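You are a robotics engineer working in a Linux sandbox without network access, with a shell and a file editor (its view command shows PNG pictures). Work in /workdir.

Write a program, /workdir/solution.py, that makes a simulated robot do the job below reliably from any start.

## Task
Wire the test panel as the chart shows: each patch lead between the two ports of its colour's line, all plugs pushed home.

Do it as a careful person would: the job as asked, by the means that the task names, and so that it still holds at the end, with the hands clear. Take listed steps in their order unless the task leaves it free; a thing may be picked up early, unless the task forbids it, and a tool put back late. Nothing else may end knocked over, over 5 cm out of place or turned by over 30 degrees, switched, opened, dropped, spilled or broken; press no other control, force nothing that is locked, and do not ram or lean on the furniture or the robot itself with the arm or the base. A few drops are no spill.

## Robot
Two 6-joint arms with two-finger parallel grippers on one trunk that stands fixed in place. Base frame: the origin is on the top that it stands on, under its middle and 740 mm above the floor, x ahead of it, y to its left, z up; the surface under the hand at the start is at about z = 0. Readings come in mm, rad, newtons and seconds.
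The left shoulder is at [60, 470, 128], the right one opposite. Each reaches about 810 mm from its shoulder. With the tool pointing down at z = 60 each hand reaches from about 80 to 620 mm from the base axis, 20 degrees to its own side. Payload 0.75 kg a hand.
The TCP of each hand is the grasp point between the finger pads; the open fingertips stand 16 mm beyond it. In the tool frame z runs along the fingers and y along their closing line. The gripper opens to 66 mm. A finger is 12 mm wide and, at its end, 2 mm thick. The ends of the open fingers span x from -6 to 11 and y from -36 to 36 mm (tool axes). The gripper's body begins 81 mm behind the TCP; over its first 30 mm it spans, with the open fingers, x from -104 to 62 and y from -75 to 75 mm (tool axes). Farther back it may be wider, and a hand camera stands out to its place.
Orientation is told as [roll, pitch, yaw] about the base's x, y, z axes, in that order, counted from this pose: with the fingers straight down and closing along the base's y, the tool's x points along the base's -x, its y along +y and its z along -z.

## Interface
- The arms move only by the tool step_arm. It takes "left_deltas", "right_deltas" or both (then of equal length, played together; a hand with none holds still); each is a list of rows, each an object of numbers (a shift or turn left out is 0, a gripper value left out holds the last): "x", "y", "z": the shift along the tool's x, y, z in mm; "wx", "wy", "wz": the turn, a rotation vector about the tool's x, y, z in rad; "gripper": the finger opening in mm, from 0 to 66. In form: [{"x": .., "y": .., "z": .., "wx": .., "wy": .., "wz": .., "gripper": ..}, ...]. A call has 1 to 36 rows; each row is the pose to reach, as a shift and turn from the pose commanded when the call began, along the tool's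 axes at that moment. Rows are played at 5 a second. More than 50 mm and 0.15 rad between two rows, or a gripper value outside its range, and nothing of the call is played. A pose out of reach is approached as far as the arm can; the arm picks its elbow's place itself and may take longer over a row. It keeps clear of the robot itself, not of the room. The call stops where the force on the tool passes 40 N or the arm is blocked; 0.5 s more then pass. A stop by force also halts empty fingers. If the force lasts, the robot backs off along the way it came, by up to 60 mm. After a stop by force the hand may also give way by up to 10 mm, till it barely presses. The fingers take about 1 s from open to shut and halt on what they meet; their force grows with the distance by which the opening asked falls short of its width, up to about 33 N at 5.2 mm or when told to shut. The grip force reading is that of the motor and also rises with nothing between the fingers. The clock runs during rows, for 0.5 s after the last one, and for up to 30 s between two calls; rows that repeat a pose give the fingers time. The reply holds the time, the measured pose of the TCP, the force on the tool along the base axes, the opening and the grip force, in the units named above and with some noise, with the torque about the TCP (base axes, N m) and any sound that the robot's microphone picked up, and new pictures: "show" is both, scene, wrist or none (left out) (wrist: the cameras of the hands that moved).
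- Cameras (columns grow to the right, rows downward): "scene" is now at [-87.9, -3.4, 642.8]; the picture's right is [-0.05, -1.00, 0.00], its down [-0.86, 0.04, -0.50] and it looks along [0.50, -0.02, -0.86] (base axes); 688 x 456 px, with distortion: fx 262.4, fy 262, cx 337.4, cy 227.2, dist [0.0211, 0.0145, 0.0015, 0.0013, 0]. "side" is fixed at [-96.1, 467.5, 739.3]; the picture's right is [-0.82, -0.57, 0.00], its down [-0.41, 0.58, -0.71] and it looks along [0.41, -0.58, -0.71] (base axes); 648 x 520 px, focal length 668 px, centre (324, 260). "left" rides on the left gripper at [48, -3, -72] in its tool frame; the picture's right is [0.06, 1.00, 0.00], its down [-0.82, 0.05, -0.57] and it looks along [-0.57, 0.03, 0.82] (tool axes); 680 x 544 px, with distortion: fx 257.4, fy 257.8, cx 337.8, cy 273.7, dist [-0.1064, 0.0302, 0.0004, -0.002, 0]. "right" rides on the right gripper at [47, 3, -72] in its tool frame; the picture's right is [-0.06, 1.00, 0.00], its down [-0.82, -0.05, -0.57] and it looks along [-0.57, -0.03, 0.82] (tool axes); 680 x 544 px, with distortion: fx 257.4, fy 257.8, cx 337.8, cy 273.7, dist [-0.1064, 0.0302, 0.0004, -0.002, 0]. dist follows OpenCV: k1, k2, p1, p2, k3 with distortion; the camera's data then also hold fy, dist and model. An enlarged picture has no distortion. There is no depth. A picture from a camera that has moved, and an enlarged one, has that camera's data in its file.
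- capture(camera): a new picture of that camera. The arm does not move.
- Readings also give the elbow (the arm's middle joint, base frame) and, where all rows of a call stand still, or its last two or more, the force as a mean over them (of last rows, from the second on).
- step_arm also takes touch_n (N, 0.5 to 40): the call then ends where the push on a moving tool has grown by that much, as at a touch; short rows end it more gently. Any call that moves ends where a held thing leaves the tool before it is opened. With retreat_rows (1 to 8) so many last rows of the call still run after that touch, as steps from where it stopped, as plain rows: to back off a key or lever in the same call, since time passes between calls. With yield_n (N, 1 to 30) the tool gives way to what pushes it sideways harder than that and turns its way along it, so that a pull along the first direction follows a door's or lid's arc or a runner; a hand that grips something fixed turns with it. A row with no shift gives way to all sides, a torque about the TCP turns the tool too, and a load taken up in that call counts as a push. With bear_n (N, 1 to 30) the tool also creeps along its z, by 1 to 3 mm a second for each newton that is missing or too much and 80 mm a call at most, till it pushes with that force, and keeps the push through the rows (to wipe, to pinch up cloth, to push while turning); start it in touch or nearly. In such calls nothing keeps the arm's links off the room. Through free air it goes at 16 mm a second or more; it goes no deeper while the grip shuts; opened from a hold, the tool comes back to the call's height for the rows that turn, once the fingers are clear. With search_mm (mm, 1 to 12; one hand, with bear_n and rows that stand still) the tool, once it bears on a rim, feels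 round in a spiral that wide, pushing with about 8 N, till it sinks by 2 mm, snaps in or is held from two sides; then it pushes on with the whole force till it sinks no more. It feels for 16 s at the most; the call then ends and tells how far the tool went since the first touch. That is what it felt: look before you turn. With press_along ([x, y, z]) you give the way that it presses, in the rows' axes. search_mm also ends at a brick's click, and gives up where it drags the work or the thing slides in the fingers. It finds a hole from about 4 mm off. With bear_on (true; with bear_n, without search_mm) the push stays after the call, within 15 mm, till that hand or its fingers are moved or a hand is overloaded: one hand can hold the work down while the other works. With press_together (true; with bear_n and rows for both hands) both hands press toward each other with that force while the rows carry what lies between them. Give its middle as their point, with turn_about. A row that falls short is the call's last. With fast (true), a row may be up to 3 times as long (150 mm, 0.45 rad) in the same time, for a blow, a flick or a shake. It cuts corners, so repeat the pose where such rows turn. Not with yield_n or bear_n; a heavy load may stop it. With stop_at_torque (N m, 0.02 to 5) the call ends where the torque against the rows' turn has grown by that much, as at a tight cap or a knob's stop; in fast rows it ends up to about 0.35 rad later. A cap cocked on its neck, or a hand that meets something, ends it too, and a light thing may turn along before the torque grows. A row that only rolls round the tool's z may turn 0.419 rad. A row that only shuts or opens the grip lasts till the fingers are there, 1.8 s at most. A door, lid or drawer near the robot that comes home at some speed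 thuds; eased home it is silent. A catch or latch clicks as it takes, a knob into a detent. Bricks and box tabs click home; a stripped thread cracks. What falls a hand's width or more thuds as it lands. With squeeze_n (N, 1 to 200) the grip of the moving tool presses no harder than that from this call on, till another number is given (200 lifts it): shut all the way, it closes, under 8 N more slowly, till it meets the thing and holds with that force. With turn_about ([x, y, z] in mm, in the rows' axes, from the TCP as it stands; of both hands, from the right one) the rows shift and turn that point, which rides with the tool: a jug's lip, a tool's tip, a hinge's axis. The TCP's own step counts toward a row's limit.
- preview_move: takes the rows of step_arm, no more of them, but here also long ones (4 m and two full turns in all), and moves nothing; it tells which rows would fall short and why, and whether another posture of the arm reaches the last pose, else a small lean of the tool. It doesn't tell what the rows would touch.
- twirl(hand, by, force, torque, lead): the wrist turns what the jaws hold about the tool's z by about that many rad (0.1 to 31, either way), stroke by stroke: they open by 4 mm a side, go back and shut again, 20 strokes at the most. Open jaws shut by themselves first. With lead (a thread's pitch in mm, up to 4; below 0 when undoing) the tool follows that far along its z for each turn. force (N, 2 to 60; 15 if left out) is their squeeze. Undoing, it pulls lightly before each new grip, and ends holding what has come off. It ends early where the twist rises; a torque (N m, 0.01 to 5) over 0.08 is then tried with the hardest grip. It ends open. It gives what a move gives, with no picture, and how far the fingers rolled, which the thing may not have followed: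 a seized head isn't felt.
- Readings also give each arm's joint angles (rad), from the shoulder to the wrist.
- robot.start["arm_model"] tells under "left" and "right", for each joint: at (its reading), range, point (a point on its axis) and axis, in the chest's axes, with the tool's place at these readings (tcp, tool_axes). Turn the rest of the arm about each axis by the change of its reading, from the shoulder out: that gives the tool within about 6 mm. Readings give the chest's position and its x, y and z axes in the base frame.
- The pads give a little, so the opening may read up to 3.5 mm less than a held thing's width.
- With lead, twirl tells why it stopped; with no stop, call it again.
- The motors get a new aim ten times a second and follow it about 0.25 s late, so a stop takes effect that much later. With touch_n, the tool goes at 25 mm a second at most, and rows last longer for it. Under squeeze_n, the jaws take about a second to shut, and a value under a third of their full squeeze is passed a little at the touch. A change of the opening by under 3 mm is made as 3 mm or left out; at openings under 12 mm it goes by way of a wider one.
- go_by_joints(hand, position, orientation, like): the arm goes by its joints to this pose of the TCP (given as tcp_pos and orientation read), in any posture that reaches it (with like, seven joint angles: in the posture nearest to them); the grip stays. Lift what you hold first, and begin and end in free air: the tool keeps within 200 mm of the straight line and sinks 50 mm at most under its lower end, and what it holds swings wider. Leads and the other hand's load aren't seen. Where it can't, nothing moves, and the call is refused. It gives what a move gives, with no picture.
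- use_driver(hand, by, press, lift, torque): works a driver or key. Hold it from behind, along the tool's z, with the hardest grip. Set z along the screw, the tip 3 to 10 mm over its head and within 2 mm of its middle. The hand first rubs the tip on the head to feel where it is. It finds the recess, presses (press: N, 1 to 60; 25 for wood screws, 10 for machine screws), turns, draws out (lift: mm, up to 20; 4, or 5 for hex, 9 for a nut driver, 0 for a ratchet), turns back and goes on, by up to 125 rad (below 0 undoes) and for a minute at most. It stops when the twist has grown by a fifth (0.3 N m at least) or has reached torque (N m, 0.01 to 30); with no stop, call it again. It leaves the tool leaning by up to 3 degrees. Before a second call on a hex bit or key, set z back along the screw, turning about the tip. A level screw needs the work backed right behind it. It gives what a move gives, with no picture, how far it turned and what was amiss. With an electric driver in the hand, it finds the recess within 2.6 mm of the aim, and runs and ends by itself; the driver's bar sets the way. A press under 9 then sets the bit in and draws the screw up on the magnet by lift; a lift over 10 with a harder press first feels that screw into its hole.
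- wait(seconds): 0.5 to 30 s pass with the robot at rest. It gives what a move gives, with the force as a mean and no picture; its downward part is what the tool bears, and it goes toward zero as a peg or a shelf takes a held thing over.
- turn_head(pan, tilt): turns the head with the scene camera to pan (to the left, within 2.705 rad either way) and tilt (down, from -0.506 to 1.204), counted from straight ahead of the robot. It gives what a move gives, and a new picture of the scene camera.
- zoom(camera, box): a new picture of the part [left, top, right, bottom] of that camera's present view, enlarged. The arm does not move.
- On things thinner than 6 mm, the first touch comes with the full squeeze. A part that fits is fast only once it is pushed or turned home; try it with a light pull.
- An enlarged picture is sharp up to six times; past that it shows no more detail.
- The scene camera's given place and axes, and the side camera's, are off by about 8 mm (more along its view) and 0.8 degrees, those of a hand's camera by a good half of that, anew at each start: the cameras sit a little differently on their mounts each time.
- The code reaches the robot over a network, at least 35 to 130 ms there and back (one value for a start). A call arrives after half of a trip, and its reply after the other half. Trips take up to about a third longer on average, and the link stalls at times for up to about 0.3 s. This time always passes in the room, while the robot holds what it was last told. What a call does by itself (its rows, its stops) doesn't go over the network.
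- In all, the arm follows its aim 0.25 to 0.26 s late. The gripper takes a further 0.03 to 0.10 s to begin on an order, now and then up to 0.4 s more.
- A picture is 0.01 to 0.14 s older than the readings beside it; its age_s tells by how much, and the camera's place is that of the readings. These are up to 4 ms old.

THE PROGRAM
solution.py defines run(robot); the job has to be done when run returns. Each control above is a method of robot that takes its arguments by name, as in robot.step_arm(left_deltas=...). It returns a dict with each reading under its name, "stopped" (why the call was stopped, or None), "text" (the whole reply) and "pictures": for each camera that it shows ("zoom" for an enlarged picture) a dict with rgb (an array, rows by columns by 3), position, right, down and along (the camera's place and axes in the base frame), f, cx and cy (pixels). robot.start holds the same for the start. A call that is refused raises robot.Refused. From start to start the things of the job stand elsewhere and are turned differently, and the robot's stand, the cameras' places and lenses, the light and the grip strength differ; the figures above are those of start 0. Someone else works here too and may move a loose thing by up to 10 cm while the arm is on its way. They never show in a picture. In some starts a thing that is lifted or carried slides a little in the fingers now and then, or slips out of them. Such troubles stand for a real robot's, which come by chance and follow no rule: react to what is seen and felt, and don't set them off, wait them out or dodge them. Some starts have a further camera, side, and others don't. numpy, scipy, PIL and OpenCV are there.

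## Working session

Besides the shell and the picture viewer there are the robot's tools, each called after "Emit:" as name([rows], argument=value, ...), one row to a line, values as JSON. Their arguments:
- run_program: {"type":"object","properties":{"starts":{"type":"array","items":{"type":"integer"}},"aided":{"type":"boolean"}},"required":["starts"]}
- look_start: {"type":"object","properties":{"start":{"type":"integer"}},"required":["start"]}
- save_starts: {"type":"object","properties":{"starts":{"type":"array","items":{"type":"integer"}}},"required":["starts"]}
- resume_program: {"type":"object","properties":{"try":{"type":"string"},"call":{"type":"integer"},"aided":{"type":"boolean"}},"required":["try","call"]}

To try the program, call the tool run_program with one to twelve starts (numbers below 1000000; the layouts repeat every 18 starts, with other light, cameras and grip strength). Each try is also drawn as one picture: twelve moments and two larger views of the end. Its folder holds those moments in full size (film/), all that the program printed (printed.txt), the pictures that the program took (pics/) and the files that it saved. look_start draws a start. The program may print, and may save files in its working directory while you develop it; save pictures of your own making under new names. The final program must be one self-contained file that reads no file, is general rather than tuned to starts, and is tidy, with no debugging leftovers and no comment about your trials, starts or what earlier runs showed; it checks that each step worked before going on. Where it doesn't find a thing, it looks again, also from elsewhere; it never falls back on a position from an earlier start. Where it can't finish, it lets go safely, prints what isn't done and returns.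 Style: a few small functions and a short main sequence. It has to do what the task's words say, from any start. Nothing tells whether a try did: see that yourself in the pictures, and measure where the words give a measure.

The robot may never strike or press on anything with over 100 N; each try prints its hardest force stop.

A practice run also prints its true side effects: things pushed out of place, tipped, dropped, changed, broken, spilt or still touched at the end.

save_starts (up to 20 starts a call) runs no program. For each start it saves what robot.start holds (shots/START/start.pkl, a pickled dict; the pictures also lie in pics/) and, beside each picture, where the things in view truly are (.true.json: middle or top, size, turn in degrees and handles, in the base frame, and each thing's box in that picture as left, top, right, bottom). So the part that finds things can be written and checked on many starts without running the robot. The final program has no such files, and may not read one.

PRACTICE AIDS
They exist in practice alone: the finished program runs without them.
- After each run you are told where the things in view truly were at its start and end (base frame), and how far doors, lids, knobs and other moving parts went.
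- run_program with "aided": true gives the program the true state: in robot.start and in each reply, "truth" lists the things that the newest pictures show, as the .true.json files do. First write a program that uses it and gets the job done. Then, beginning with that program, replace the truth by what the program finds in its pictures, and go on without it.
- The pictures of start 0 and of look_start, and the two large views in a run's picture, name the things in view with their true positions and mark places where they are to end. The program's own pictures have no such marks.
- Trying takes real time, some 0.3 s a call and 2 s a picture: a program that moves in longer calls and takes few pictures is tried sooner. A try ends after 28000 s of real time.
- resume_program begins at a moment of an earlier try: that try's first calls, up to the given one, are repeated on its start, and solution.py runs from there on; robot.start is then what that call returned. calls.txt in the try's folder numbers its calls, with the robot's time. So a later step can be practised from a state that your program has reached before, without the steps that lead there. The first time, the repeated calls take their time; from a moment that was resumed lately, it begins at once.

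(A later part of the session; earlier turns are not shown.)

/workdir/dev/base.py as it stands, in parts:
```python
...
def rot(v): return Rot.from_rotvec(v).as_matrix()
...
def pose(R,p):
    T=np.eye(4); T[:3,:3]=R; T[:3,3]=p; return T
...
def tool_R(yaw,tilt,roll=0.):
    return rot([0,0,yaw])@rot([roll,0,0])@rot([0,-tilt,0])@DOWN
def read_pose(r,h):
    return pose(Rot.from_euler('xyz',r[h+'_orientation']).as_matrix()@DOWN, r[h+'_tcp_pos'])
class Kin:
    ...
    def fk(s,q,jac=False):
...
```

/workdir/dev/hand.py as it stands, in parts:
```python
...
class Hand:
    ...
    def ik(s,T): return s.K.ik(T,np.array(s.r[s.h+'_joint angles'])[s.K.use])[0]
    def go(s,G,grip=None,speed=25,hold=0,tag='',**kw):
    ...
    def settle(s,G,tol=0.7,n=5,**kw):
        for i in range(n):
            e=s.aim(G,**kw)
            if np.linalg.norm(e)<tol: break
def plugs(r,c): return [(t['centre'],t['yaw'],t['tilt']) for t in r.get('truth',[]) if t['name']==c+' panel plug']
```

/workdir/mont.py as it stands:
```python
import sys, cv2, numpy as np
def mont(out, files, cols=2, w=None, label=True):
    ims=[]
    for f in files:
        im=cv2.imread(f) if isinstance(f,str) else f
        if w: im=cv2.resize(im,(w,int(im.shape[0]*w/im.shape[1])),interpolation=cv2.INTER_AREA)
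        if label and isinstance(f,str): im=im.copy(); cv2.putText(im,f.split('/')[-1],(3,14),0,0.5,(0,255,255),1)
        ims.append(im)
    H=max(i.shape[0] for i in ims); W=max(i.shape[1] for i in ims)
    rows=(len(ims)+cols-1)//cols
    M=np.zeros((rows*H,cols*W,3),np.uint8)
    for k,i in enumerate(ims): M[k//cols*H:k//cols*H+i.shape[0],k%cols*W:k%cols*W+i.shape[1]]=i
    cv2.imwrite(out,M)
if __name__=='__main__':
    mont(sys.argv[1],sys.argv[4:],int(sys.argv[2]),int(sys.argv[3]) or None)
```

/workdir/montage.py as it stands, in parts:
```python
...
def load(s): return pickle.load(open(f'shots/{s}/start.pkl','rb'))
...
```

```bash
cd /workdir; cat runs/005_start0/printed.txt | sed 's/\.0,/,/g; s/\.0\]/]/g' | head -150
```

```text
8 [-0.1 -0.9  1.7] [-0.2, -0.9, 2.1] 32.6
4 [-0.5 -1.   1. ] [0.8, -1.3, 2.7] 27.9
1 [ 0.3 -0.3 -0.2] [-0.3, -1.4, 2.7] 23.7
-2 [ 0.5  0.5 -1. ] [0, -0.4, 1.6] 19.9
-4 [-0.6 -0.7  0.8] [-0.2, -1.6, 1.8] 19.7
11.5 33.0 ([326, 149, 6], -86, 90)
11.5 [322.7 161.6  55.4] ([327, 153, 43], -86, 90)
OFF [0, 0] ([357, 43, 42], -89, 90) [350.9  52.9  53.1]
1 [350.8  52.8  53.3] ([357, 44, 42], -89, 90) [-0.2, -1.1, -1.9] []
2 [354.2  54.3  54.4] ([360, 45, 43], -89, 91) [-2.5, 3.5, -1.7] []
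3 [355.6  54.1  55.1] ([361, 45, 43], -89, 90) [-5.7, 6.3, -3] []
4 [355.7  53.3  56.6] ([361, 44, 45], -88, 88) [-9.1, 10.6, -3.5] []
5 [355.8  52.8  57.2] ([361, 44, 45], -88, 87) [-13.7, 11.6, -2.8] []
6 [356.7  52.6  57.2] ([362, 44, 45], -87, 85) [-15.4, 13.8, -1.9] []
7 [356.7  51.8  57.5] ([362, 44, 45], -87, 85) [-17.7, 15.2, -0.5] []
8 [357.   50.9  57.6] ([362, 43, 45], -85, 84) [-19.6, 17.4, 0] []
9 [357.3  49.2  55.4] ([362, 42, 43], -82, 88) [-24.4, 18.3, -0.1] []
  pull 7 [357.3  49.3  55.1] ([362, 42, 43], -82, 88) [-12.7, 5, 2.2]
  pull 5 [357.6  51.6  53.4] ([362, 43, 42], -85, 91) [-7.4, 2, 0.9]
  pull 3 [358.1  52.9  51.4] ([362, 44, 40], -87, 94) [-0.3, -2.9, 1.8]
  pull 1 [354.4  53.2  50.4] ([359, 44, 39], -88, 94) [3.2, -7.9, -0.8]
  pull -1 [347.8  53.4  51.3] ([352, 44, 40], -88, 94) [2.6, -5.4, -1.4]
OFF [1.5, 0] ([357, 44, 40], -88, 95) [352.4  53.   51.3]
1 [356.1  54.4  52.4] ([361, 45, 42], -88, 95) [-1, 1, -1.2] []
2 [356.4  52.9  54. ] ([361, 44, 43], -88, 95) [-3.6, 3.4, -2.3] []
3 [356.7  51.4  55.5] ([361, 42, 45], -89, 95) [-7.2, 3.4, -2.6] []
4 [356.7  48.9  57.7] ([361, 40, 47], -89, 94) [-9.9, 4.9, -4] []
5 [356.9  47.8  59.3] ([362, 38, 49], -89, 94) [-13.4, 7.8, -3.1] []
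6 [357.2  46.   60.6] ([362, 37, 50], -89, 94) [-17.4, 10.1, -2.4] []
7 [357.3  44.5  61.1] ([362, 36, 50], -89, 94) [-19.2, 11.5, -2.4] []
8 [357.3  44.   61.3] ([362, 35, 50], -88, 93) [-22.9, 12.5, -0.9] []
9 [357.8  43.   59.5] ([362, 34, 49], -88, 96) [-25.9, 13.4, -0.7] []
  pull 7 [357.9  43.1  59.3] ([362, 34, 49], -88, 97) [-16.4, 1.8, 0.4]
  pull 5 [358.2  43.6  57.9] ([362, 34, 48], -89, 99) [-7.2, -3.9, 1]
  pull 3 [357.9  45.8  55.1] ([362, 36, 45], -89, 100) [-1.5, -8, 0.5]
  pull 1 [358.   51.   53.4] ([362, 42, 43], -89, 100) [4.6, -7.8, -1.3]
  pull -1 [353.3  51.9  55.1] ([357, 42, 45], -89, 100) [3.7, -6.5, -1.2]
  pull -3 [346.   52.3  53.8] ([349, 43, 44], -89, 100) [3.9, -6.7, -0.2]
OFF [0, 1.5] ([356, 43, 42], -89, 100) [352.1  52.4  52.4]
1 [354.3  51.7  54.2] ([358, 42, 44], -89, 100) [-1.8, 2.4, -2.9] []
2 [356.5  51.9  55.6] ([360, 43, 46], -89, 100) [-1.2, 1.8, -2] []
3 [357.8  50.7  57.4] ([362, 41, 47], -89, 100) [-4.2, 3.8, -3] []
4 [358.   48.7  59.7] ([362, 39, 50], -89, 100) [-8.1, 6.7, -2.6] []
5 [357.9  48.1  60.1] ([362, 39, 50], -89, 100) [-10.6, 8.5, -3.5] []
6 [358.1  45.8  62.4] ([362, 37, 52], -89, 99) [-14.3, 8.6, -2.1] []
7 [358.4  45.   62.7] ([362, 36, 53], -89, 99) [-16.9, 10.9, -2.4] []
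8 [358.5  42.6  61.9] ([362, 34, 52], -88, 100) [-19.5, 11.8, -1.4] []
9 [359.8  41.9  58.7] ([363, 33, 50], -90, 106) [-20.3, 11.3, -3.4] []
10 [360.7  40.5  57.2] ([363, 32, 49], -92, 110) [-22.6, 11.6, -4.6] []
11 [362.5  39.5  55.8] ([364, 31, 48], -94, 115) [-22.6, 10.6, -5.1] []
  pull 9 [362.6  39.6  55.6] ([364, 31, 48], -94, 115) [-12.8, -2.2, -1.9]
  pull 7 [363.2  40.3  54.4] ([364, 31, 47], -95, 117) [-6, -8.4, -1.1]
  pull 5 [363.1  44.1  53.4] ([364, 35, 46], -95, 118) [-0.7, -8.6, -0.5]
  pull 3 [363.   49.4  53.5] ([364, 40, 46], -94, 118) [3.8, -7.6, -0.9]
  pull 1 [358.3  50.5  54.7] ([359, 41, 47], -94, 118) [4.9, -6.3, -0.6]
  pull -1 [350.9  51.   53.8] ([352, 42, 46], -94, 118) [3.8, -6.9, -0.3]
OFF [0, -1.5] ([356, 43, 38], -94, 118) [354.9  52.5  45.8]
1 [357.9  55.1  42.7] ([359, 46, 35], -94, 118) [-2.5, 4.5, 0.7] []
2 [360.2  56.1  42.6] ([361, 47, 35], -94, 118) [-3.1, 6.2, -0.8] []
3 [362.8  55.4  42.5] ([364, 46, 34], -94, 118) [-5.6, 7.4, 0.3] []
4 [362.9  54.1  41.8] ([364, 45, 34], -94, 118) [-7.5, 7.7, 1] []
5 [364.9  53.7  38.6] ([366, 45, 31], -94, 118) [-10, 7.2, -0.5] []
6 [365.   53.3  38.6] ([366, 45, 30], -93, 118) [-12.9, 9.1, 0.1] []
7 [366.7  52.8  36.4] ([367, 44, 29], -95, 123) [-14.1, 10.6, -1.7] []
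8 [368.5  52.9  34.3] ([368, 44, 27], -97, 127) [-13.8, 10.8, -1.3] []
9 [370.3  52.9  33.4] ([369, 45, 26], -98, 130) [-17.4, 12.1, -2.9] []
10 [371.5  52.9  31.9] ([370, 45, 25], -99, 134) [-18.9, 14.1, -3.3] []
11 [372.8  52.5  30.9] ([371, 44, 25], -101, 137) [-21.8, 16.5, -2.8] []
  pull 9 [373.   52.7  30.7] ([371, 44, 24], -101, 137) [-11.3, 2.4, 1.1]
  pull 7 [373.9  53.2  30.1] ([372, 44, 24], -102, 139) [-1.7, -6.6, 2.2]
  pull 5 [372.3  54.9  30.2] ([370, 46, 24], -103, 140) [3.8, -9.1, 0.4]
  pull 3 [368.   57.5  31. ] ([366, 49, 25], -102, 140) [5.4, -7.1, 0.7]
  pull 1 [361.6  57.2  30.4] ([359, 48, 24], -102, 140) [4.9, -6.3, 0.7]
  pull -1 [354.7  57.2  30.5] ([352, 48, 24], -102, 140) [4.9, -5.5, 0.8]
OFF [3, 0] ([355, 45, 39], -103, 141) [357.   54.3  45.2]
1 [358.   54.7  45.9] ([356, 46, 40], -103, 141) [-1.2, 1.1, -2] []
2 [361.7  55.3  47.7] ([359, 46, 42], -103, 141) [-2.2, 1.5, -2.5] []
3 [365.2  54.8  50.3] ([363, 46, 45], -103, 141) [-2, 2.8, -2.4] []
4 [368.6  53.2  53.9] ([367, 44, 48], -103, 141) [-2.5, 3.9, -1.4] []
5 [372.2  52.8  57.1] ([370, 44, 51], -103, 141) [-2.9, 4.3, -1.1] []
6 [372.   51.2  58.4] ([370, 42, 53], -103, 141) [-7.9, 6.4, -2] []
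7 [372.5  49.8  59.4] ([370, 41, 54], -103, 141) [-8.9, 6.4, -0.6] []
8 [372.5  49.3  59.5] ([371, 40, 54], -103, 141) [-13, 9.2, -1.4] []
9 [376.8  48.8  59.1] ([374, 40, 54], -112, 152) [-9.3, 5.2, -1.7] []
10 [378.1  47.4  59. ] ([375, 39, 54], -112, 154) [-14.3, 9.3, -1.8] []
11 [379.9  46.8  57.9] ([377, 38, 53], -115, 159) [-15.7, 9.8, -1.3] []
  pull 9 [379.9  46.8  57.9] ([377, 38, 53], -115, 159) [-5.4, -1.9, 0.5]
  pull 7 [380.2  51.8  52.9] ([377, 43, 48], -115, 159) [3.1, -6, -0.2]
  pull 5 [375.5  53.9  48.5] ([372, 45, 43], -114, 159) [4, -6.2, -0.6]
  pull 3 [368.8  53.3  48. ] ([365, 44, 43], -114, 159) [4.2, -5.9, -1.2]
  pull 1 [362.7  53.7  47.5] ([359, 45, 42], -114, 159) [3.8, -7.3, -0.9]
  pull -1 [354.8  53.4  48.3] ([351, 44, 43], -114, 159) [3.8, -6.6, -0.3]
OFF [0, 3] ([355, 43, 42], -114, 159) [359.1  52.2  48. ]
1 [359.1  52.   48.2] ([356, 43, 43], -114, 159) [0.2, 0.7, -1.8] []
2 [363.   53.5  49.3] ([360, 45, 44], -114, 159) [-2, 1.2, -1.8] []
3 [366.   53.2  51.6] ([363, 44, 46], -114, 159) [-2, 3.2, -2] []
4 [369.9  51.9  55.2] ([367, 43, 50], -115, 159) [-2.9, 3.7, -1.5] []
5 [372.6  51.5  57.6] ([370, 42, 52], -115, 159) [-4.1, 4.2, -1.1] []
6 [377.6  51.6  61. ] ([374, 43, 56], -115, 160) [-3.4, 5, -0.2] []
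7 [380.2  51.1  63.5] ([377, 42, 58], -115, 160) [-5.8, 6.5, -0.6] []
8 [380.1  48.9  62.9] ([377, 40, 58], -115, 159) [-9.3, 8.5, -0.3] []
9 [380.3  47.5  62.8] ([377, 39, 58], -115, 159) [-11.9, 9.5, -0.6] []
10 [380.1  45.4  62.2] ([377, 37, 57], -115, 159) [-14.5, 8.3, 1.4] []
11 [380.1  44.3  61.7] ([377, 36, 57], -115, 159) [-16.5, 9, 0.3] []
  pull 9 [380.1  44.1  61.5] ([377, 35, 57], -115, 159) [-8.8, 0.9, 2.7]
  pull 7 [380.3  47.3  57.3] ([377, 38, 52], -115, 160) [0.4, -5, 1.1]
  pull 5 [376.7  51.5  51. ] ([374, 42, 46], -114, 160) [3.9, -5.2, -0.2]
  pull 3 [369.1  52.5  48.9] ([366, 43, 44], -114, 160) [3.9, -7.7, -1.9]
  pull 1 [362.2  52.5  49. ] ([359, 43, 43], -114, 160) [4.4, -6.9, 0.1]
  pull -1 [355.4  51.7  48. ] ([352, 43, 43], -114, 160) [3.6, -7.2, -0.5]
time_s: 186.0
left_tcp_pos: [355.4, 51.7, 48]
left_orientation: [-0.002, -0.346, -0.005]
left_wrist_force: [3.6, -7.2, -0.5]
left_ft_torque: [0.06, 0.08, 0.08]
left_grip_width: 11.5
left_finger_force: 32.8
left_joint angles: [1.072, 0.524, 0, 1.466, -0.356, 1.007, 1.236]
left_elbow: [157.1, 293, 358.1]
right_tcp_pos: [298.9, -331.4, 251.5]
right_orientation: [0.012, 0, 0]
right_wrist_force: [0.7, 0.9, 0]
right_ft_torque: [-0.02, -0.04, -0.02]
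right_grip_width: 65.9
right_finger_force: 0.0
right_joint angles: [0.518, -0.276, 0, 1.785, 0.01, 1.627, 0.518]
right_elbow: [39, -482, 433.1]
left joints allow a turn about the tool's z of: [4.189, -1.745]
chest position: [0, -0.1, 127.9]
chest axes: [[1, 0, 0], [0, 1, 0], [0, 0, 1]]
head pan, tilt: [0, 0.949]
```

```bash
cd /workdir; P=runs/005_start0/pics; Z=($(ls $P/*_zoom.png)); python3 mont.py view/a.png 3 450 ${Z[1]} ${Z[2]} ${Z[3]} ${Z[4]} ${Z[5]} ${Z[7]}
```

```text
(no output)
```

View /workdir/view/a.png

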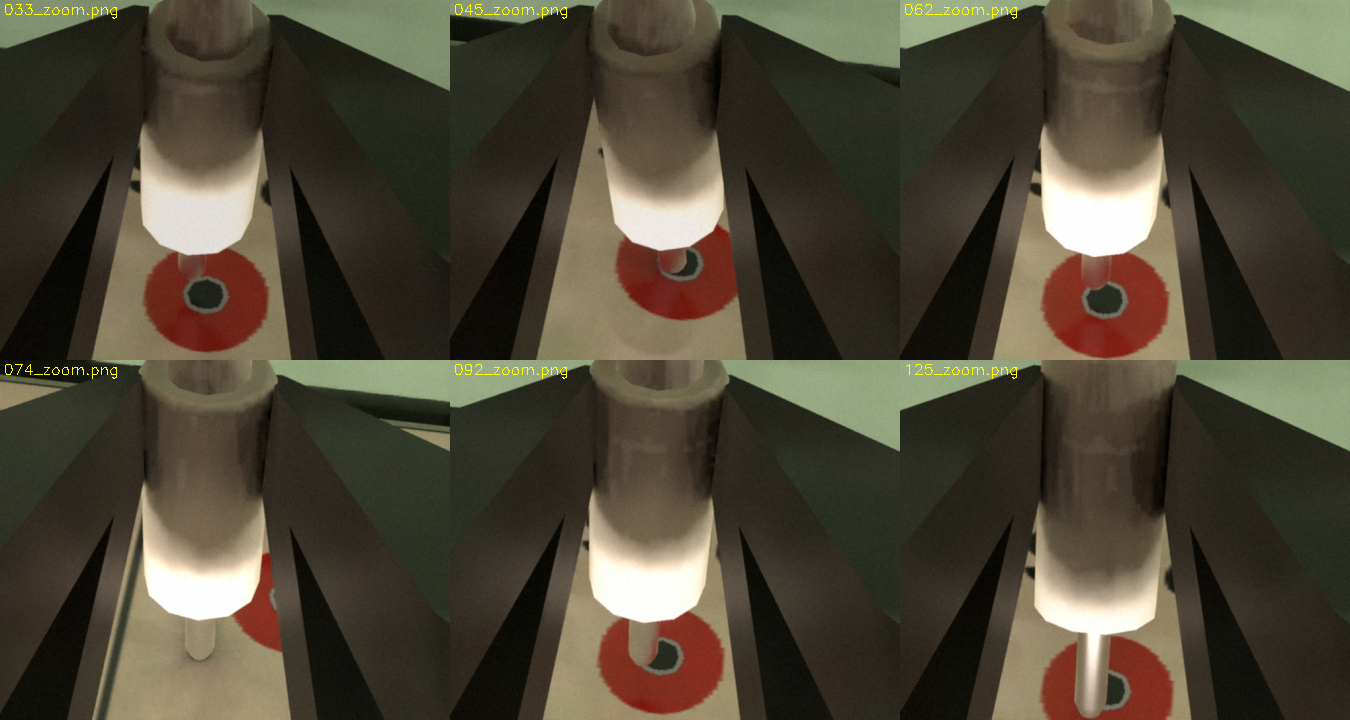

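```bash
cd /workdir; python3 - <<'E'
import sys; sys.path.insert(0,'dev')
from base import *
L=pickle.load(open('runs/005_start0/log.pkl','rb'))
st=pickle.load(open('shots/0/start.pkl','rb')); K=Kin(st,'left')
np.set_printoptions(precision=1,suppress=True,linewidth=200)
n=0
for tag,r,(h,G) in L:
    if h!='left' or tag not in('push','pull'): continue
    n+=1
    if n>25: break
    if n>14 and n%2: continue
    T=read_pose(r,'left'); q0=np.array(r['left_joint angles'])[K.use]
    q,_=K.ik(T,q0); qc,_=K.ik(G,q0)
    _,J=K.fk(q,True); F=np.array(r['left_wrist_force']);M=np.array(r['left_ft_torque'])
    print(tag,'lag',(qc-q)*1000,'tau',-J.T@np.r_[F/1000,M],'F',F,'M',M*10)
print(J[:3]); print(np.linalg.solve(J,[1,0,0,0,0,0])*1000)
E
cat > dev/e4.py <<'E'
def held(L):
    P=plugs(L.r,'white'); return min(P,key=lambda p:np.linalg.norm(np.array(p[0])-L.T[:3,3]))
def run(robot):
    L=Hand(robot,'left')
    print(held(L),L.T[:3,3])
    ax=L.T[:3,:3].T@np.array([1,0.025,0])
    r=robot.step_arm(left_deltas=[{'x':0}]*3,bear_n=20,search_mm=4,press_along=list(map(float,ax)),show='wrist'); L.r=r
    print(held(L),L.T[:3,3]); print('\n'.join(l for l in r['text'].split('\n') if not l.startswith(('right','chest','head'))))
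    robot.zoom(camera='left',box=[283,215,397,305])
    robot.zoom(camera='side',box=[150,250,300,370])
E
cat dev/base.py dev/hand.py dev/e4.py > solution.py; grep -n zoom runs/005_start0/calls.txt | head -3
```

```text
push lag [ -7.2 -20.4   1.7   5.5  -8.8  -5.8] tau [-0.4 -0.9 -0.3 -0.2  0.2 -0. ] F [-0.2 -1.1 -1.9] M [-0.1  0.3  0. ]
push lag [ -6.1 -14.   -5.6   6.6  -6.7  -3.7] tau [ 0.  -1.2 -1.8 -0.3 -0.9 -0. ] F [-2.5  3.5 -1.7] M [-0.1  0.2  0.2]
push lag [ -8.8 -10.   -9.1   3.1  -7.5  -8. ] tau [-0.5 -2.1 -3.5 -0.7 -1.6 -0. ] F [-5.7  6.3 -3. ] M [-0.1  0.2  0.2]
push lag [-12.6  -4.2 -11.7  -5.9 -10.5 -12.6] tau [-0.6 -2.7 -5.2 -1.1 -2.7 -0.1] F [-9.1 10.6 -3.5] M [-0.4  0.6  1. ]
push lag [-18.2   0.2 -16.4  -8.3 -12.8 -18.7] tau [-2.1 -2.6 -5.9 -1.7 -3.1 -0.2] F [-13.7  11.6  -2.8] M [-0.8  1.1  1.6]
push lag [-22.1   2.  -18.5 -11.  -17.1 -21.1] tau [-2.2 -2.4 -6.5 -1.8 -3.7 -0.2] F [-15.4  13.8  -1.9] M [-0.1  0.9  1.6]
push lag [-27.7   4.5 -20.5 -15.2 -21.6 -25.9] tau [-2.6 -1.9 -6.9 -2.  -4.2 -0.3] F [-17.7  15.2  -0.5] M [0.3 1.4 2.8]
push lag [-32.9   6.4 -22.6 -18.3 -24.9 -30.4] tau [-2.7 -1.8 -7.5 -2.1 -4.7 -0.3] F [-19.6  17.4   0. ] M [0.4 0.8 3.5]
push lag [-38.3   1.7 -20.7 -23.4 -28.3 -33.8] tau [-4.4 -2.2 -8.6 -2.8 -5.3 -0.4] F [-24.4  18.3  -0.1] M [0.7 1.3 4. ]
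pull lag [-25.5 -10.8  -0.2 -28.2 -32.8 -18.9] tau [-3.4 -0.  -2.9 -1.9 -2.2 -0.3] F [-12.7   5.    2.2] M [2.6 3.6 4.2]
pull lag [-14.3 -20.8   9.2 -18.7 -32.5 -11.2] tau [-2.2 -0.3 -1.7 -1.2 -1.3 -0.2] F [-7.4  2.   0.9] M [2.5 2.4 3.4]
pull lag [ -4.4 -29.8  13.8  -3.9 -22.1  -4.1] tau [-0.8  0.9  1.1 -0.2  0.3 -0.1] F [-0.3 -2.9  1.8] M [2.1 0.8 1.8]
pull lag [  0.2 -32.3  12.6   2.4 -11.8   4.3] tau [-1.   0.1  2.2 -0.   1.5  0. ] F [ 3.2 -7.9 -0.8] M [1.2 0.7 0.2]
pull lag [  1.2 -31.5  14.1   1.5 -14.3   4.5] tau [-0.4 -0.3  1.4  0.   1.1 -0. ] F [ 2.6 -5.4 -1.4] M [0.5 0.2 0.3]
push lag [ -9.7 -18.2 -12.6   4.3  -4.3  -7.8] tau [-0.5 -1.6 -2.2 -0.5 -1.   0. ] F [-3.6  3.4 -2.3] M [0.6 0.1 0.2]
push lag [-21.5  -7.1 -17.1  -6.   -2.9 -11.3] tau [-2.8 -2.6 -4.  -1.5 -1.6  0. ] F [-9.9  4.9 -4. ] M [-0.9  0.5 -0.4]
push lag [-31.9   1.5 -19.4 -16.9  -8.5 -13.8] tau [-4.3 -2.4 -5.9 -2.3 -3.  -0.1] F [-17.4  10.1  -2.4] M [-0.8  0.8  0.4]
push lag [-42.3   8.5 -26.7 -26.  -11.4 -17.5] tau [-5.9 -1.9 -6.9 -2.8 -3.9 -0.2] F [-22.9  12.5  -0.9] M [-0.3  0.5  1.6]
pull lag [-34.5  -6.3  -7.2 -33.8 -18.1  -6.7] tau [-6.3 -0.7 -3.  -2.6 -1.7 -0.2] F [-16.4   1.8   0.4] M [1.5 3.3 2.1]
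[[-426.8  -33.4 -145.4 -151.4  -67.3    0.1]
 [-297.9   59.9  260.9  -62.5  185.9    0.1]
 [  -0.  -517.8 -316.3  -48.8  -29.2    0. ]]
[-1.8  1.6 -2.7  0.5  0.6 -2.3]
14:14 17.6 s zoom
28:28 35.2 s zoom
38:38 44.4 s zoom
```

Emit:
resume_program(try="005_start0", call=28, aided=true)

```text
start 0: the program ran to its end; ended at 42 s after 3 calls; force stops 0; side effects: white patch a is still touched; picture: runs/006_start0/film.png
truly, at the start (base frame, mm): red patch lead middle [216.0, -22.0, 4.0]; red panel plug middle [316.0, -25.0, 6.0], turned -101.0 degrees; red panel plug middle [301.0, -69.0, 7.0], turned -106.0 degrees; yellow patch lead middle [141.0, 160.0, 3.0]; yellow panel plug middle [237.0, 188.0, 7.0], turned -88.0 degrees; yellow panel plug middle [239.0, 139.0, 7.0], turned -89.0 degrees; green patch lead middle [218.0, 36.0, 4.0]; green panel plug middle [313.0, 68.0, 6.0], turned -83.0 degrees; green panel plug middle [315.0, 24.0, 7.0], turned -86.0 degrees; blue patch lead middle [314.0, -284.0, 3.0]; blue panel plug middle [413.0, -282.0, 7.0], turned -103.0 degrees; blue panel plug middle [402.0, -329.0, 7.0], turned -103.0 degrees; white patch lead middle [231.0, 120.0, 3.0]; white panel plug middle [326.0, 150.0, 7.0], turned -87.0 degrees; white panel plug middle [329.0, 102.0, 7.0], turned -86.0 degrees; black patch lead middle [223.0, -145.0, 3.0]
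truly, at the end (base frame, mm): red patch lead middle [216.0, -22.0, 4.0]; red panel plug middle [316.0, -25.0, 6.0], turned -101.0 degrees; red panel plug middle [301.0, -69.0, 7.0], turned -106.0 degrees; yellow patch lead middle [161.0, 120.0, 4.0]; yellow panel plug middle [238.0, 187.0, 7.0], turned -70.0 degrees; yellow panel plug middle [266.0, 116.0, 7.0], turned -69.0 degrees; green patch lead middle [219.0, 35.0, 4.0]; green panel plug middle [314.0, 66.0, 7.0], turned -80.0 degrees; green panel plug middle [315.0, 24.0, 7.0], turned -86.0 degrees; blue patch lead middle [314.0, -284.0, 3.0]; blue panel plug middle [413.0, -282.0, 7.0], turned -103.0 degrees; blue panel plug middle [402.0, -329.0, 7.0], turned -103.0 degrees; white patch lead middle [269.0, 74.0, 15.0]; white panel plug middle [375.0, 45.0, 42.0], turned -88.0 degrees; white panel plug middle [334.0, 94.0, 7.0], turned -61.0 degrees; black patch lead middle [223.0, -145.0, 3.0]
([357.0, 43.0, 42.0], -89.0, 90) [351.   53.1  53.3]
([375.0, 45.0, 42.0], -88.0, 89) [369.8  54.8  54. ]
time_s: 41.4
left_tcp_pos: [369.8, 54.8, 54.0]
left_orientation: [-0.007, -0.318, -0.005]
left_wrist_force: [-1.1, 3.3, -2.5]
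left_mean force: [-12.39, 7.81, -0.99]
left_ft_torque: [-0.15, 0.03, -0.03]
left_grip_width: 11.5
left_finger_force: 32.8
left_joint angles: [1.031, 0.532, 0.0, 1.421, -0.311, 1.035, 1.164]
left_elbow: [165.1, 295.0, 356.0]
left joints allow a turn about the tool's z of: [4.189, -1.745]
the left tool went since the first touch: [14.3, 1.0, -2.0]
heard: snap
stopped in row 3 (left hand): it sank and bears again, or is held from two sides; the commanded pose is now the measured one
```

```bash
cd /workdir; cat > dev/e5.py <<'E'
def held(L):
    P=plugs(L.r,'white'); return min(P,key=lambda p:np.linalg.norm(np.array(p[0])-L.T[:3,3]))
def tip(L):
    c,y,t=held(L); y=np.radians(y+90); t=np.radians(t-90)
    return np.array(c)+26*np.array([np.cos(y)*np.cos(t),np.sin(y)*np.cos(t),np.sin(t)])
def run(robot):
    L=Hand(robot,'left'); Rt=tool_R(np.radians(-0.5),np.radians(20)); out=open('out.txt','w')
    for k,(off,bear,sm) in enumerate([([0,0],15,4),([2,0],15,4),([-2,0],15,4),([0,2],15,4),([0,-2],15,4),([2.5,2.5],20,4),([-2.5,-2.5],20,4),([0,0],10,3),([1,-1],10,3),([-1,1],10,3)]):
        h=held(L); Rt=rot([0,np.radians(h[2]-90),0])@Rt if abs(h[2]-90)>2 else Rt
        L.go(pose(Rt@L.T[:3,:3].T@L.cmd[:3,:3],L.cmd[:3,3]),hold=1)
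        for i in range(3):
            p=L.T[:3,3]+np.array([383,45.5+off[0],42+off[1]])-tip(L)
            L.settle(pose(Rt,p),n=2,tol=0.5)
        print('OFF',off,bear,sm,tip(L),held(L)[1:],file=out); t0=L.r['time_s']
        ax=L.T[:3,:3].T@np.array([1,0.025,0])
        r=robot.step_arm(left_deltas=[{'x':0}]*3,bear_n=bear,search_mm=sm,press_along=list(map(float,ax))); L.r=r; L.cmd=L.T
        print('   ',tip(L),held(L)[1:],round(r['time_s']-t0,1),r['stopped'][:70],[l[-22:] for l in r['text'].split('\n') if 'heard' in l or 'went' in l],file=out)
        robot.zoom(camera='left',box=[283,215,397,305])
        C=L.cmd.copy(); s=''
        for k2 in range(1,14):
            G=C.copy(); G[0,3]-=4*k2
            r=L.go(G,hold=1,tag='pull'); s+=f" {tip(L)[0]:.0f}/{r['left_wrist_force'][0]:.0f}"+(r['text'].split('heard')[1][:8] if 'heard' in r['text'] else '')
            if tip(L)[0]<381: break
        print('    pull',s,file=out)
    out.close()
E
cat dev/base.py dev/hand.py dev/e5.py > solution.py
```

```text
(no output)
```

Emit:
resume_program(try="005_start0", call=28, aided=true)

```text
start 0: the program crashed; ended at 121 s after 45 calls; force stops 0; side effects: white patch a is still touched; picture: runs/007_start0/film.png
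truly, at the start (base frame, mm): red patch lead middle [216.0, -22.0, 4.0]; red panel plug middle [316.0, -25.0, 6.0], turned -101.0 degrees; red panel plug middle [301.0, -69.0, 7.0], turned -106.0 degrees; yellow patch lead middle [141.0, 160.0, 3.0]; yellow panel plug middle [237.0, 188.0, 7.0], turned -88.0 degrees; yellow panel plug middle [239.0, 139.0, 7.0], turned -89.0 degrees; green patch lead middle [218.0, 36.0, 4.0]; green panel plug middle [313.0, 68.0, 6.0], turned -83.0 degrees; green panel plug middle [315.0, 24.0, 7.0], turned -86.0 degrees; blue patch lead middle [314.0, -284.0, 3.0]; blue panel plug middle [413.0, -282.0, 7.0], turned -103.0 degrees; blue panel plug middle [402.0, -329.0, 7.0], turned -103.0 degrees; white patch lead middle [231.0, 120.0, 3.0]; white panel plug middle [326.0, 150.0, 7.0], turned -87.0 degrees; white panel plug middle [329.0, 102.0, 7.0], turned -86.0 degrees; black patch lead middle [223.0, -145.0, 3.0]
truly, at the end (base frame, mm): red patch lead middle [216.0, -22.0, 4.0]; red panel plug middle [316.0, -25.0, 6.0], turned -101.0 degrees; red panel plug middle [301.0, -69.0, 7.0], turned -106.0 degrees; yellow patch lead middle [160.0, 117.0, 4.0]; yellow panel plug middle [238.0, 187.0, 7.0], turned -67.0 degrees; yellow panel plug middle [263.0, 115.0, 7.0], turned -70.0 degrees; green patch lead middle [219.0, 36.0, 4.0]; green panel plug middle [313.0, 67.0, 7.0], turned -83.0 degrees; green panel plug middle [315.0, 24.0, 7.0], turned -86.0 degrees; blue patch lead middle [314.0, -284.0, 3.0]; blue panel plug middle [413.0, -282.0, 7.0], turned -103.0 degrees; blue panel plug middle [402.0, -329.0, 7.0], turned -103.0 degrees; white patch lead middle [271.0, 76.0, 14.0]; white panel plug middle [375.0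, 46.0, 41.0], turned -89.0 degrees; white panel plug middle [339.0, 94.0, 7.0], turned -63.0 degrees; black patch lead middle [223.0, -145.0, 3.0]
Traceback (most recent call last):
  File "solution.py", line 91, in run
    print('   ',tip(L),held(L)[1:],round(r['time_s']-t0,1),r['stopped'][:70],[l[-22:] for l in r['text'].split('\n') if 'heard' in l or 'went' in l],file=out)
                                                           ~~~~~~~~~~~~^^^^^
TypeError: 'NoneType' object is not subscriptable
```

```bash
cd /workdir; cat runs/007_start0/out.txt
```

```text
OFF [0, 0] 15 4 [382.  44.  46.] (-90.0, 90)
    [393.9  45.5  41.7] (-91.0, 85) 9.0 stopped in row 3 (left hand): it sank and bears again, or is held from ['ouch: [8.8, 6.5, -1.0]']
    pull  394/6 392/7 384/4 380/3
OFF [2, 0] 15 4 [385.   44.5  42.9] (-89.0, 92)
    [394.9  45.9  41.6] (-88.0, 87) 4.8 stopped in row 3 (left hand): it sank and bears again, or is held from ['ouch: [7.4, -0.1, 0.6]']
    pull  395/3 392/6 383/4 378/4
OFF [-2, 0] 15 4 [382.   43.5  40.9] (-89.0, 92)
    [386.6  34.5  34.4] (-96.0, 66) 10.3 stopped in row 3 (left hand): it sank and bears again, or is held from ['ouch: [5.2, -2.6, 9.5]']
    pull  385/2 379/3
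OFF [0, 2] 15 4 [383.  43.  45.] (-90.0, 90)
```

```bash
cd /workdir; ls runs/006_start0/film | tr '\n' ' '; P=runs/006_start0/pics; Z=($(ls $P/*_zoom.png)); python3 - <<'E'
import cv2,glob
from mont import mont
z=sorted(glob.glob('runs/006_start0/pics/*zoom.png')); f=sorted(glob.glob('runs/006_start0/film/*'))
mont('view/a.png',[z[-2],sorted(glob.glob('runs/006_start0/pics/*left.png'))[-1],f[-1],f[-2]],2,640)
E
```

```text
00_0s.png 01_6s.png 02_6s.png 03_11s.png 04_18s.png 05_23s.png 06_23s.png 07_29s.png 08_35s.png 09_41s.png 10_41s.png 11_42s.png 
```

View /workdir/view/a.png

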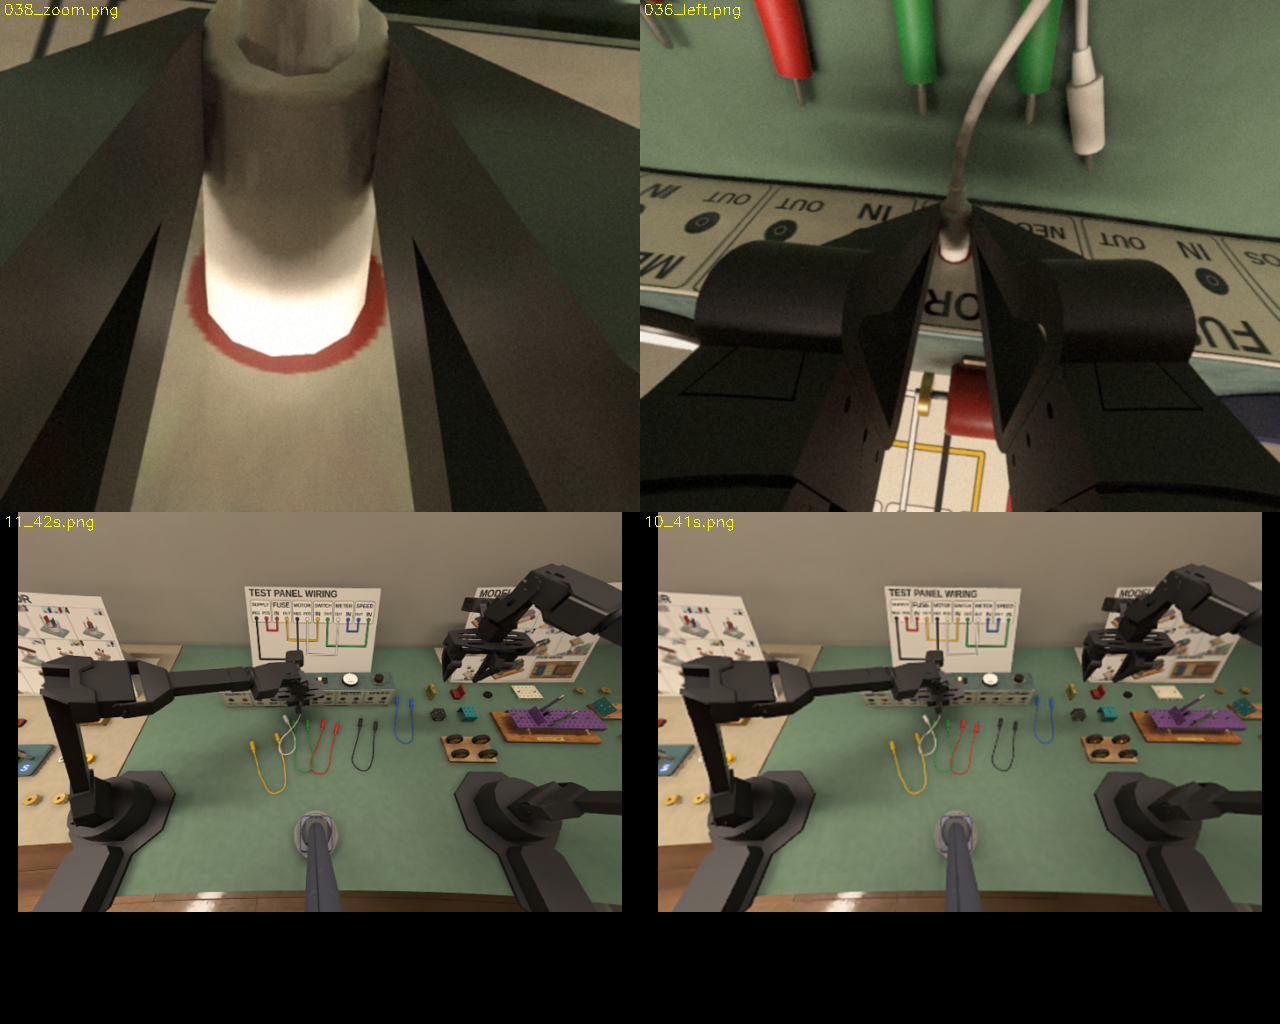

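```bash
cd /workdir; cat > dev/e6.py <<'E'
def proj(p,X):
    d=np.asarray(X,float)-p['position']; return np.c_[d@p['right']/(d@p['along'])*p['f']+p['cx'],d@p['down']/(d@p['along'])*p['f']+p['cy']]
def run(robot):
    L=Hand(robot,'left'); R=Hand(robot,'right'); pics=[]
    def keep(tag,r,cam):
        p=dict(r['pictures'][cam]); p['rgb']=cv2.imencode('.png',p['rgb'])[1]; pics.append((tag,p,{k:v for k,v in r.items() if k!='pictures'}))
    R.go(pose(tool_R(0,0),[300,-340,250])); L.go(pose(tool_R(0,0),[300,360,250]))
    s=robot.turn_head(pan=0,tilt=0.95); keep('scene',s,'scene'); sc=s['pictures']['scene']
    def zb(tag,lo,hi):
        uv=proj(sc,[[x,y,z] for x in (lo[0],hi[0]) for y in (lo[1],hi[1]) for z in (lo[2],hi[2])])
        keep(tag,robot.zoom(camera='scene',box=[int(v) for v in np.r_[np.maximum(uv.min(0),0),np.minimum(uv.max(0),[688,456])]]),'zoom')
    zb('wide',(360,-360,0),(520,420,60))
    zb('chart',(520,-260,80),(560,340,330))
    for y in (-340,-100,140): zb('panel',(400,y,0),(470,y+270,60))
    for y in (-380,-10): zb('field',(130,y,0),(440,y+400,0))
    t=np.radians(20)
    for H,sg in ((L,1),(R,-1)):
        for k,(x,y,z,yaw,tilt,roll,g) in enumerate([(300,200,110,0,20,0,66),(310,60,70,0,20,0,30),(330,260,60,-20,20,0,30),(250,150,60,25,10,0,30),(320,0,70,0,25,-20,13),(330,130,60,0,20,0,13),(220,250,70,-30,30,0,66)]):
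            H.go(pose(tool_R(sg*np.radians(yaw),np.radians(tilt),sg*np.radians(roll)),[x,sg*y,z]),grip=g,hold=3,speed=40,show='wrist'); keep(H.h,H.r,H.h)
            if k in (0,6): keep(H.h+'_tips',robot.zoom(camera=H.h,box=[218,150,458,300]),'zoom')
            if k==1: keep(H.h+'_zoom',robot.zoom(camera=H.h,box=[226,110,452,290]),'zoom')
        H.go(pose(tool_R(0,0),[300,sg*350,250]),speed=40)
    pickle.dump((robot.start['arm_model'],robot.start['chest position'],robot.start.get('truth'),pics),open('data.pkl','wb'))
E
cat dev/base.py dev/hand.py dev/e6.py > solution.py
```

```text
(no output)
```

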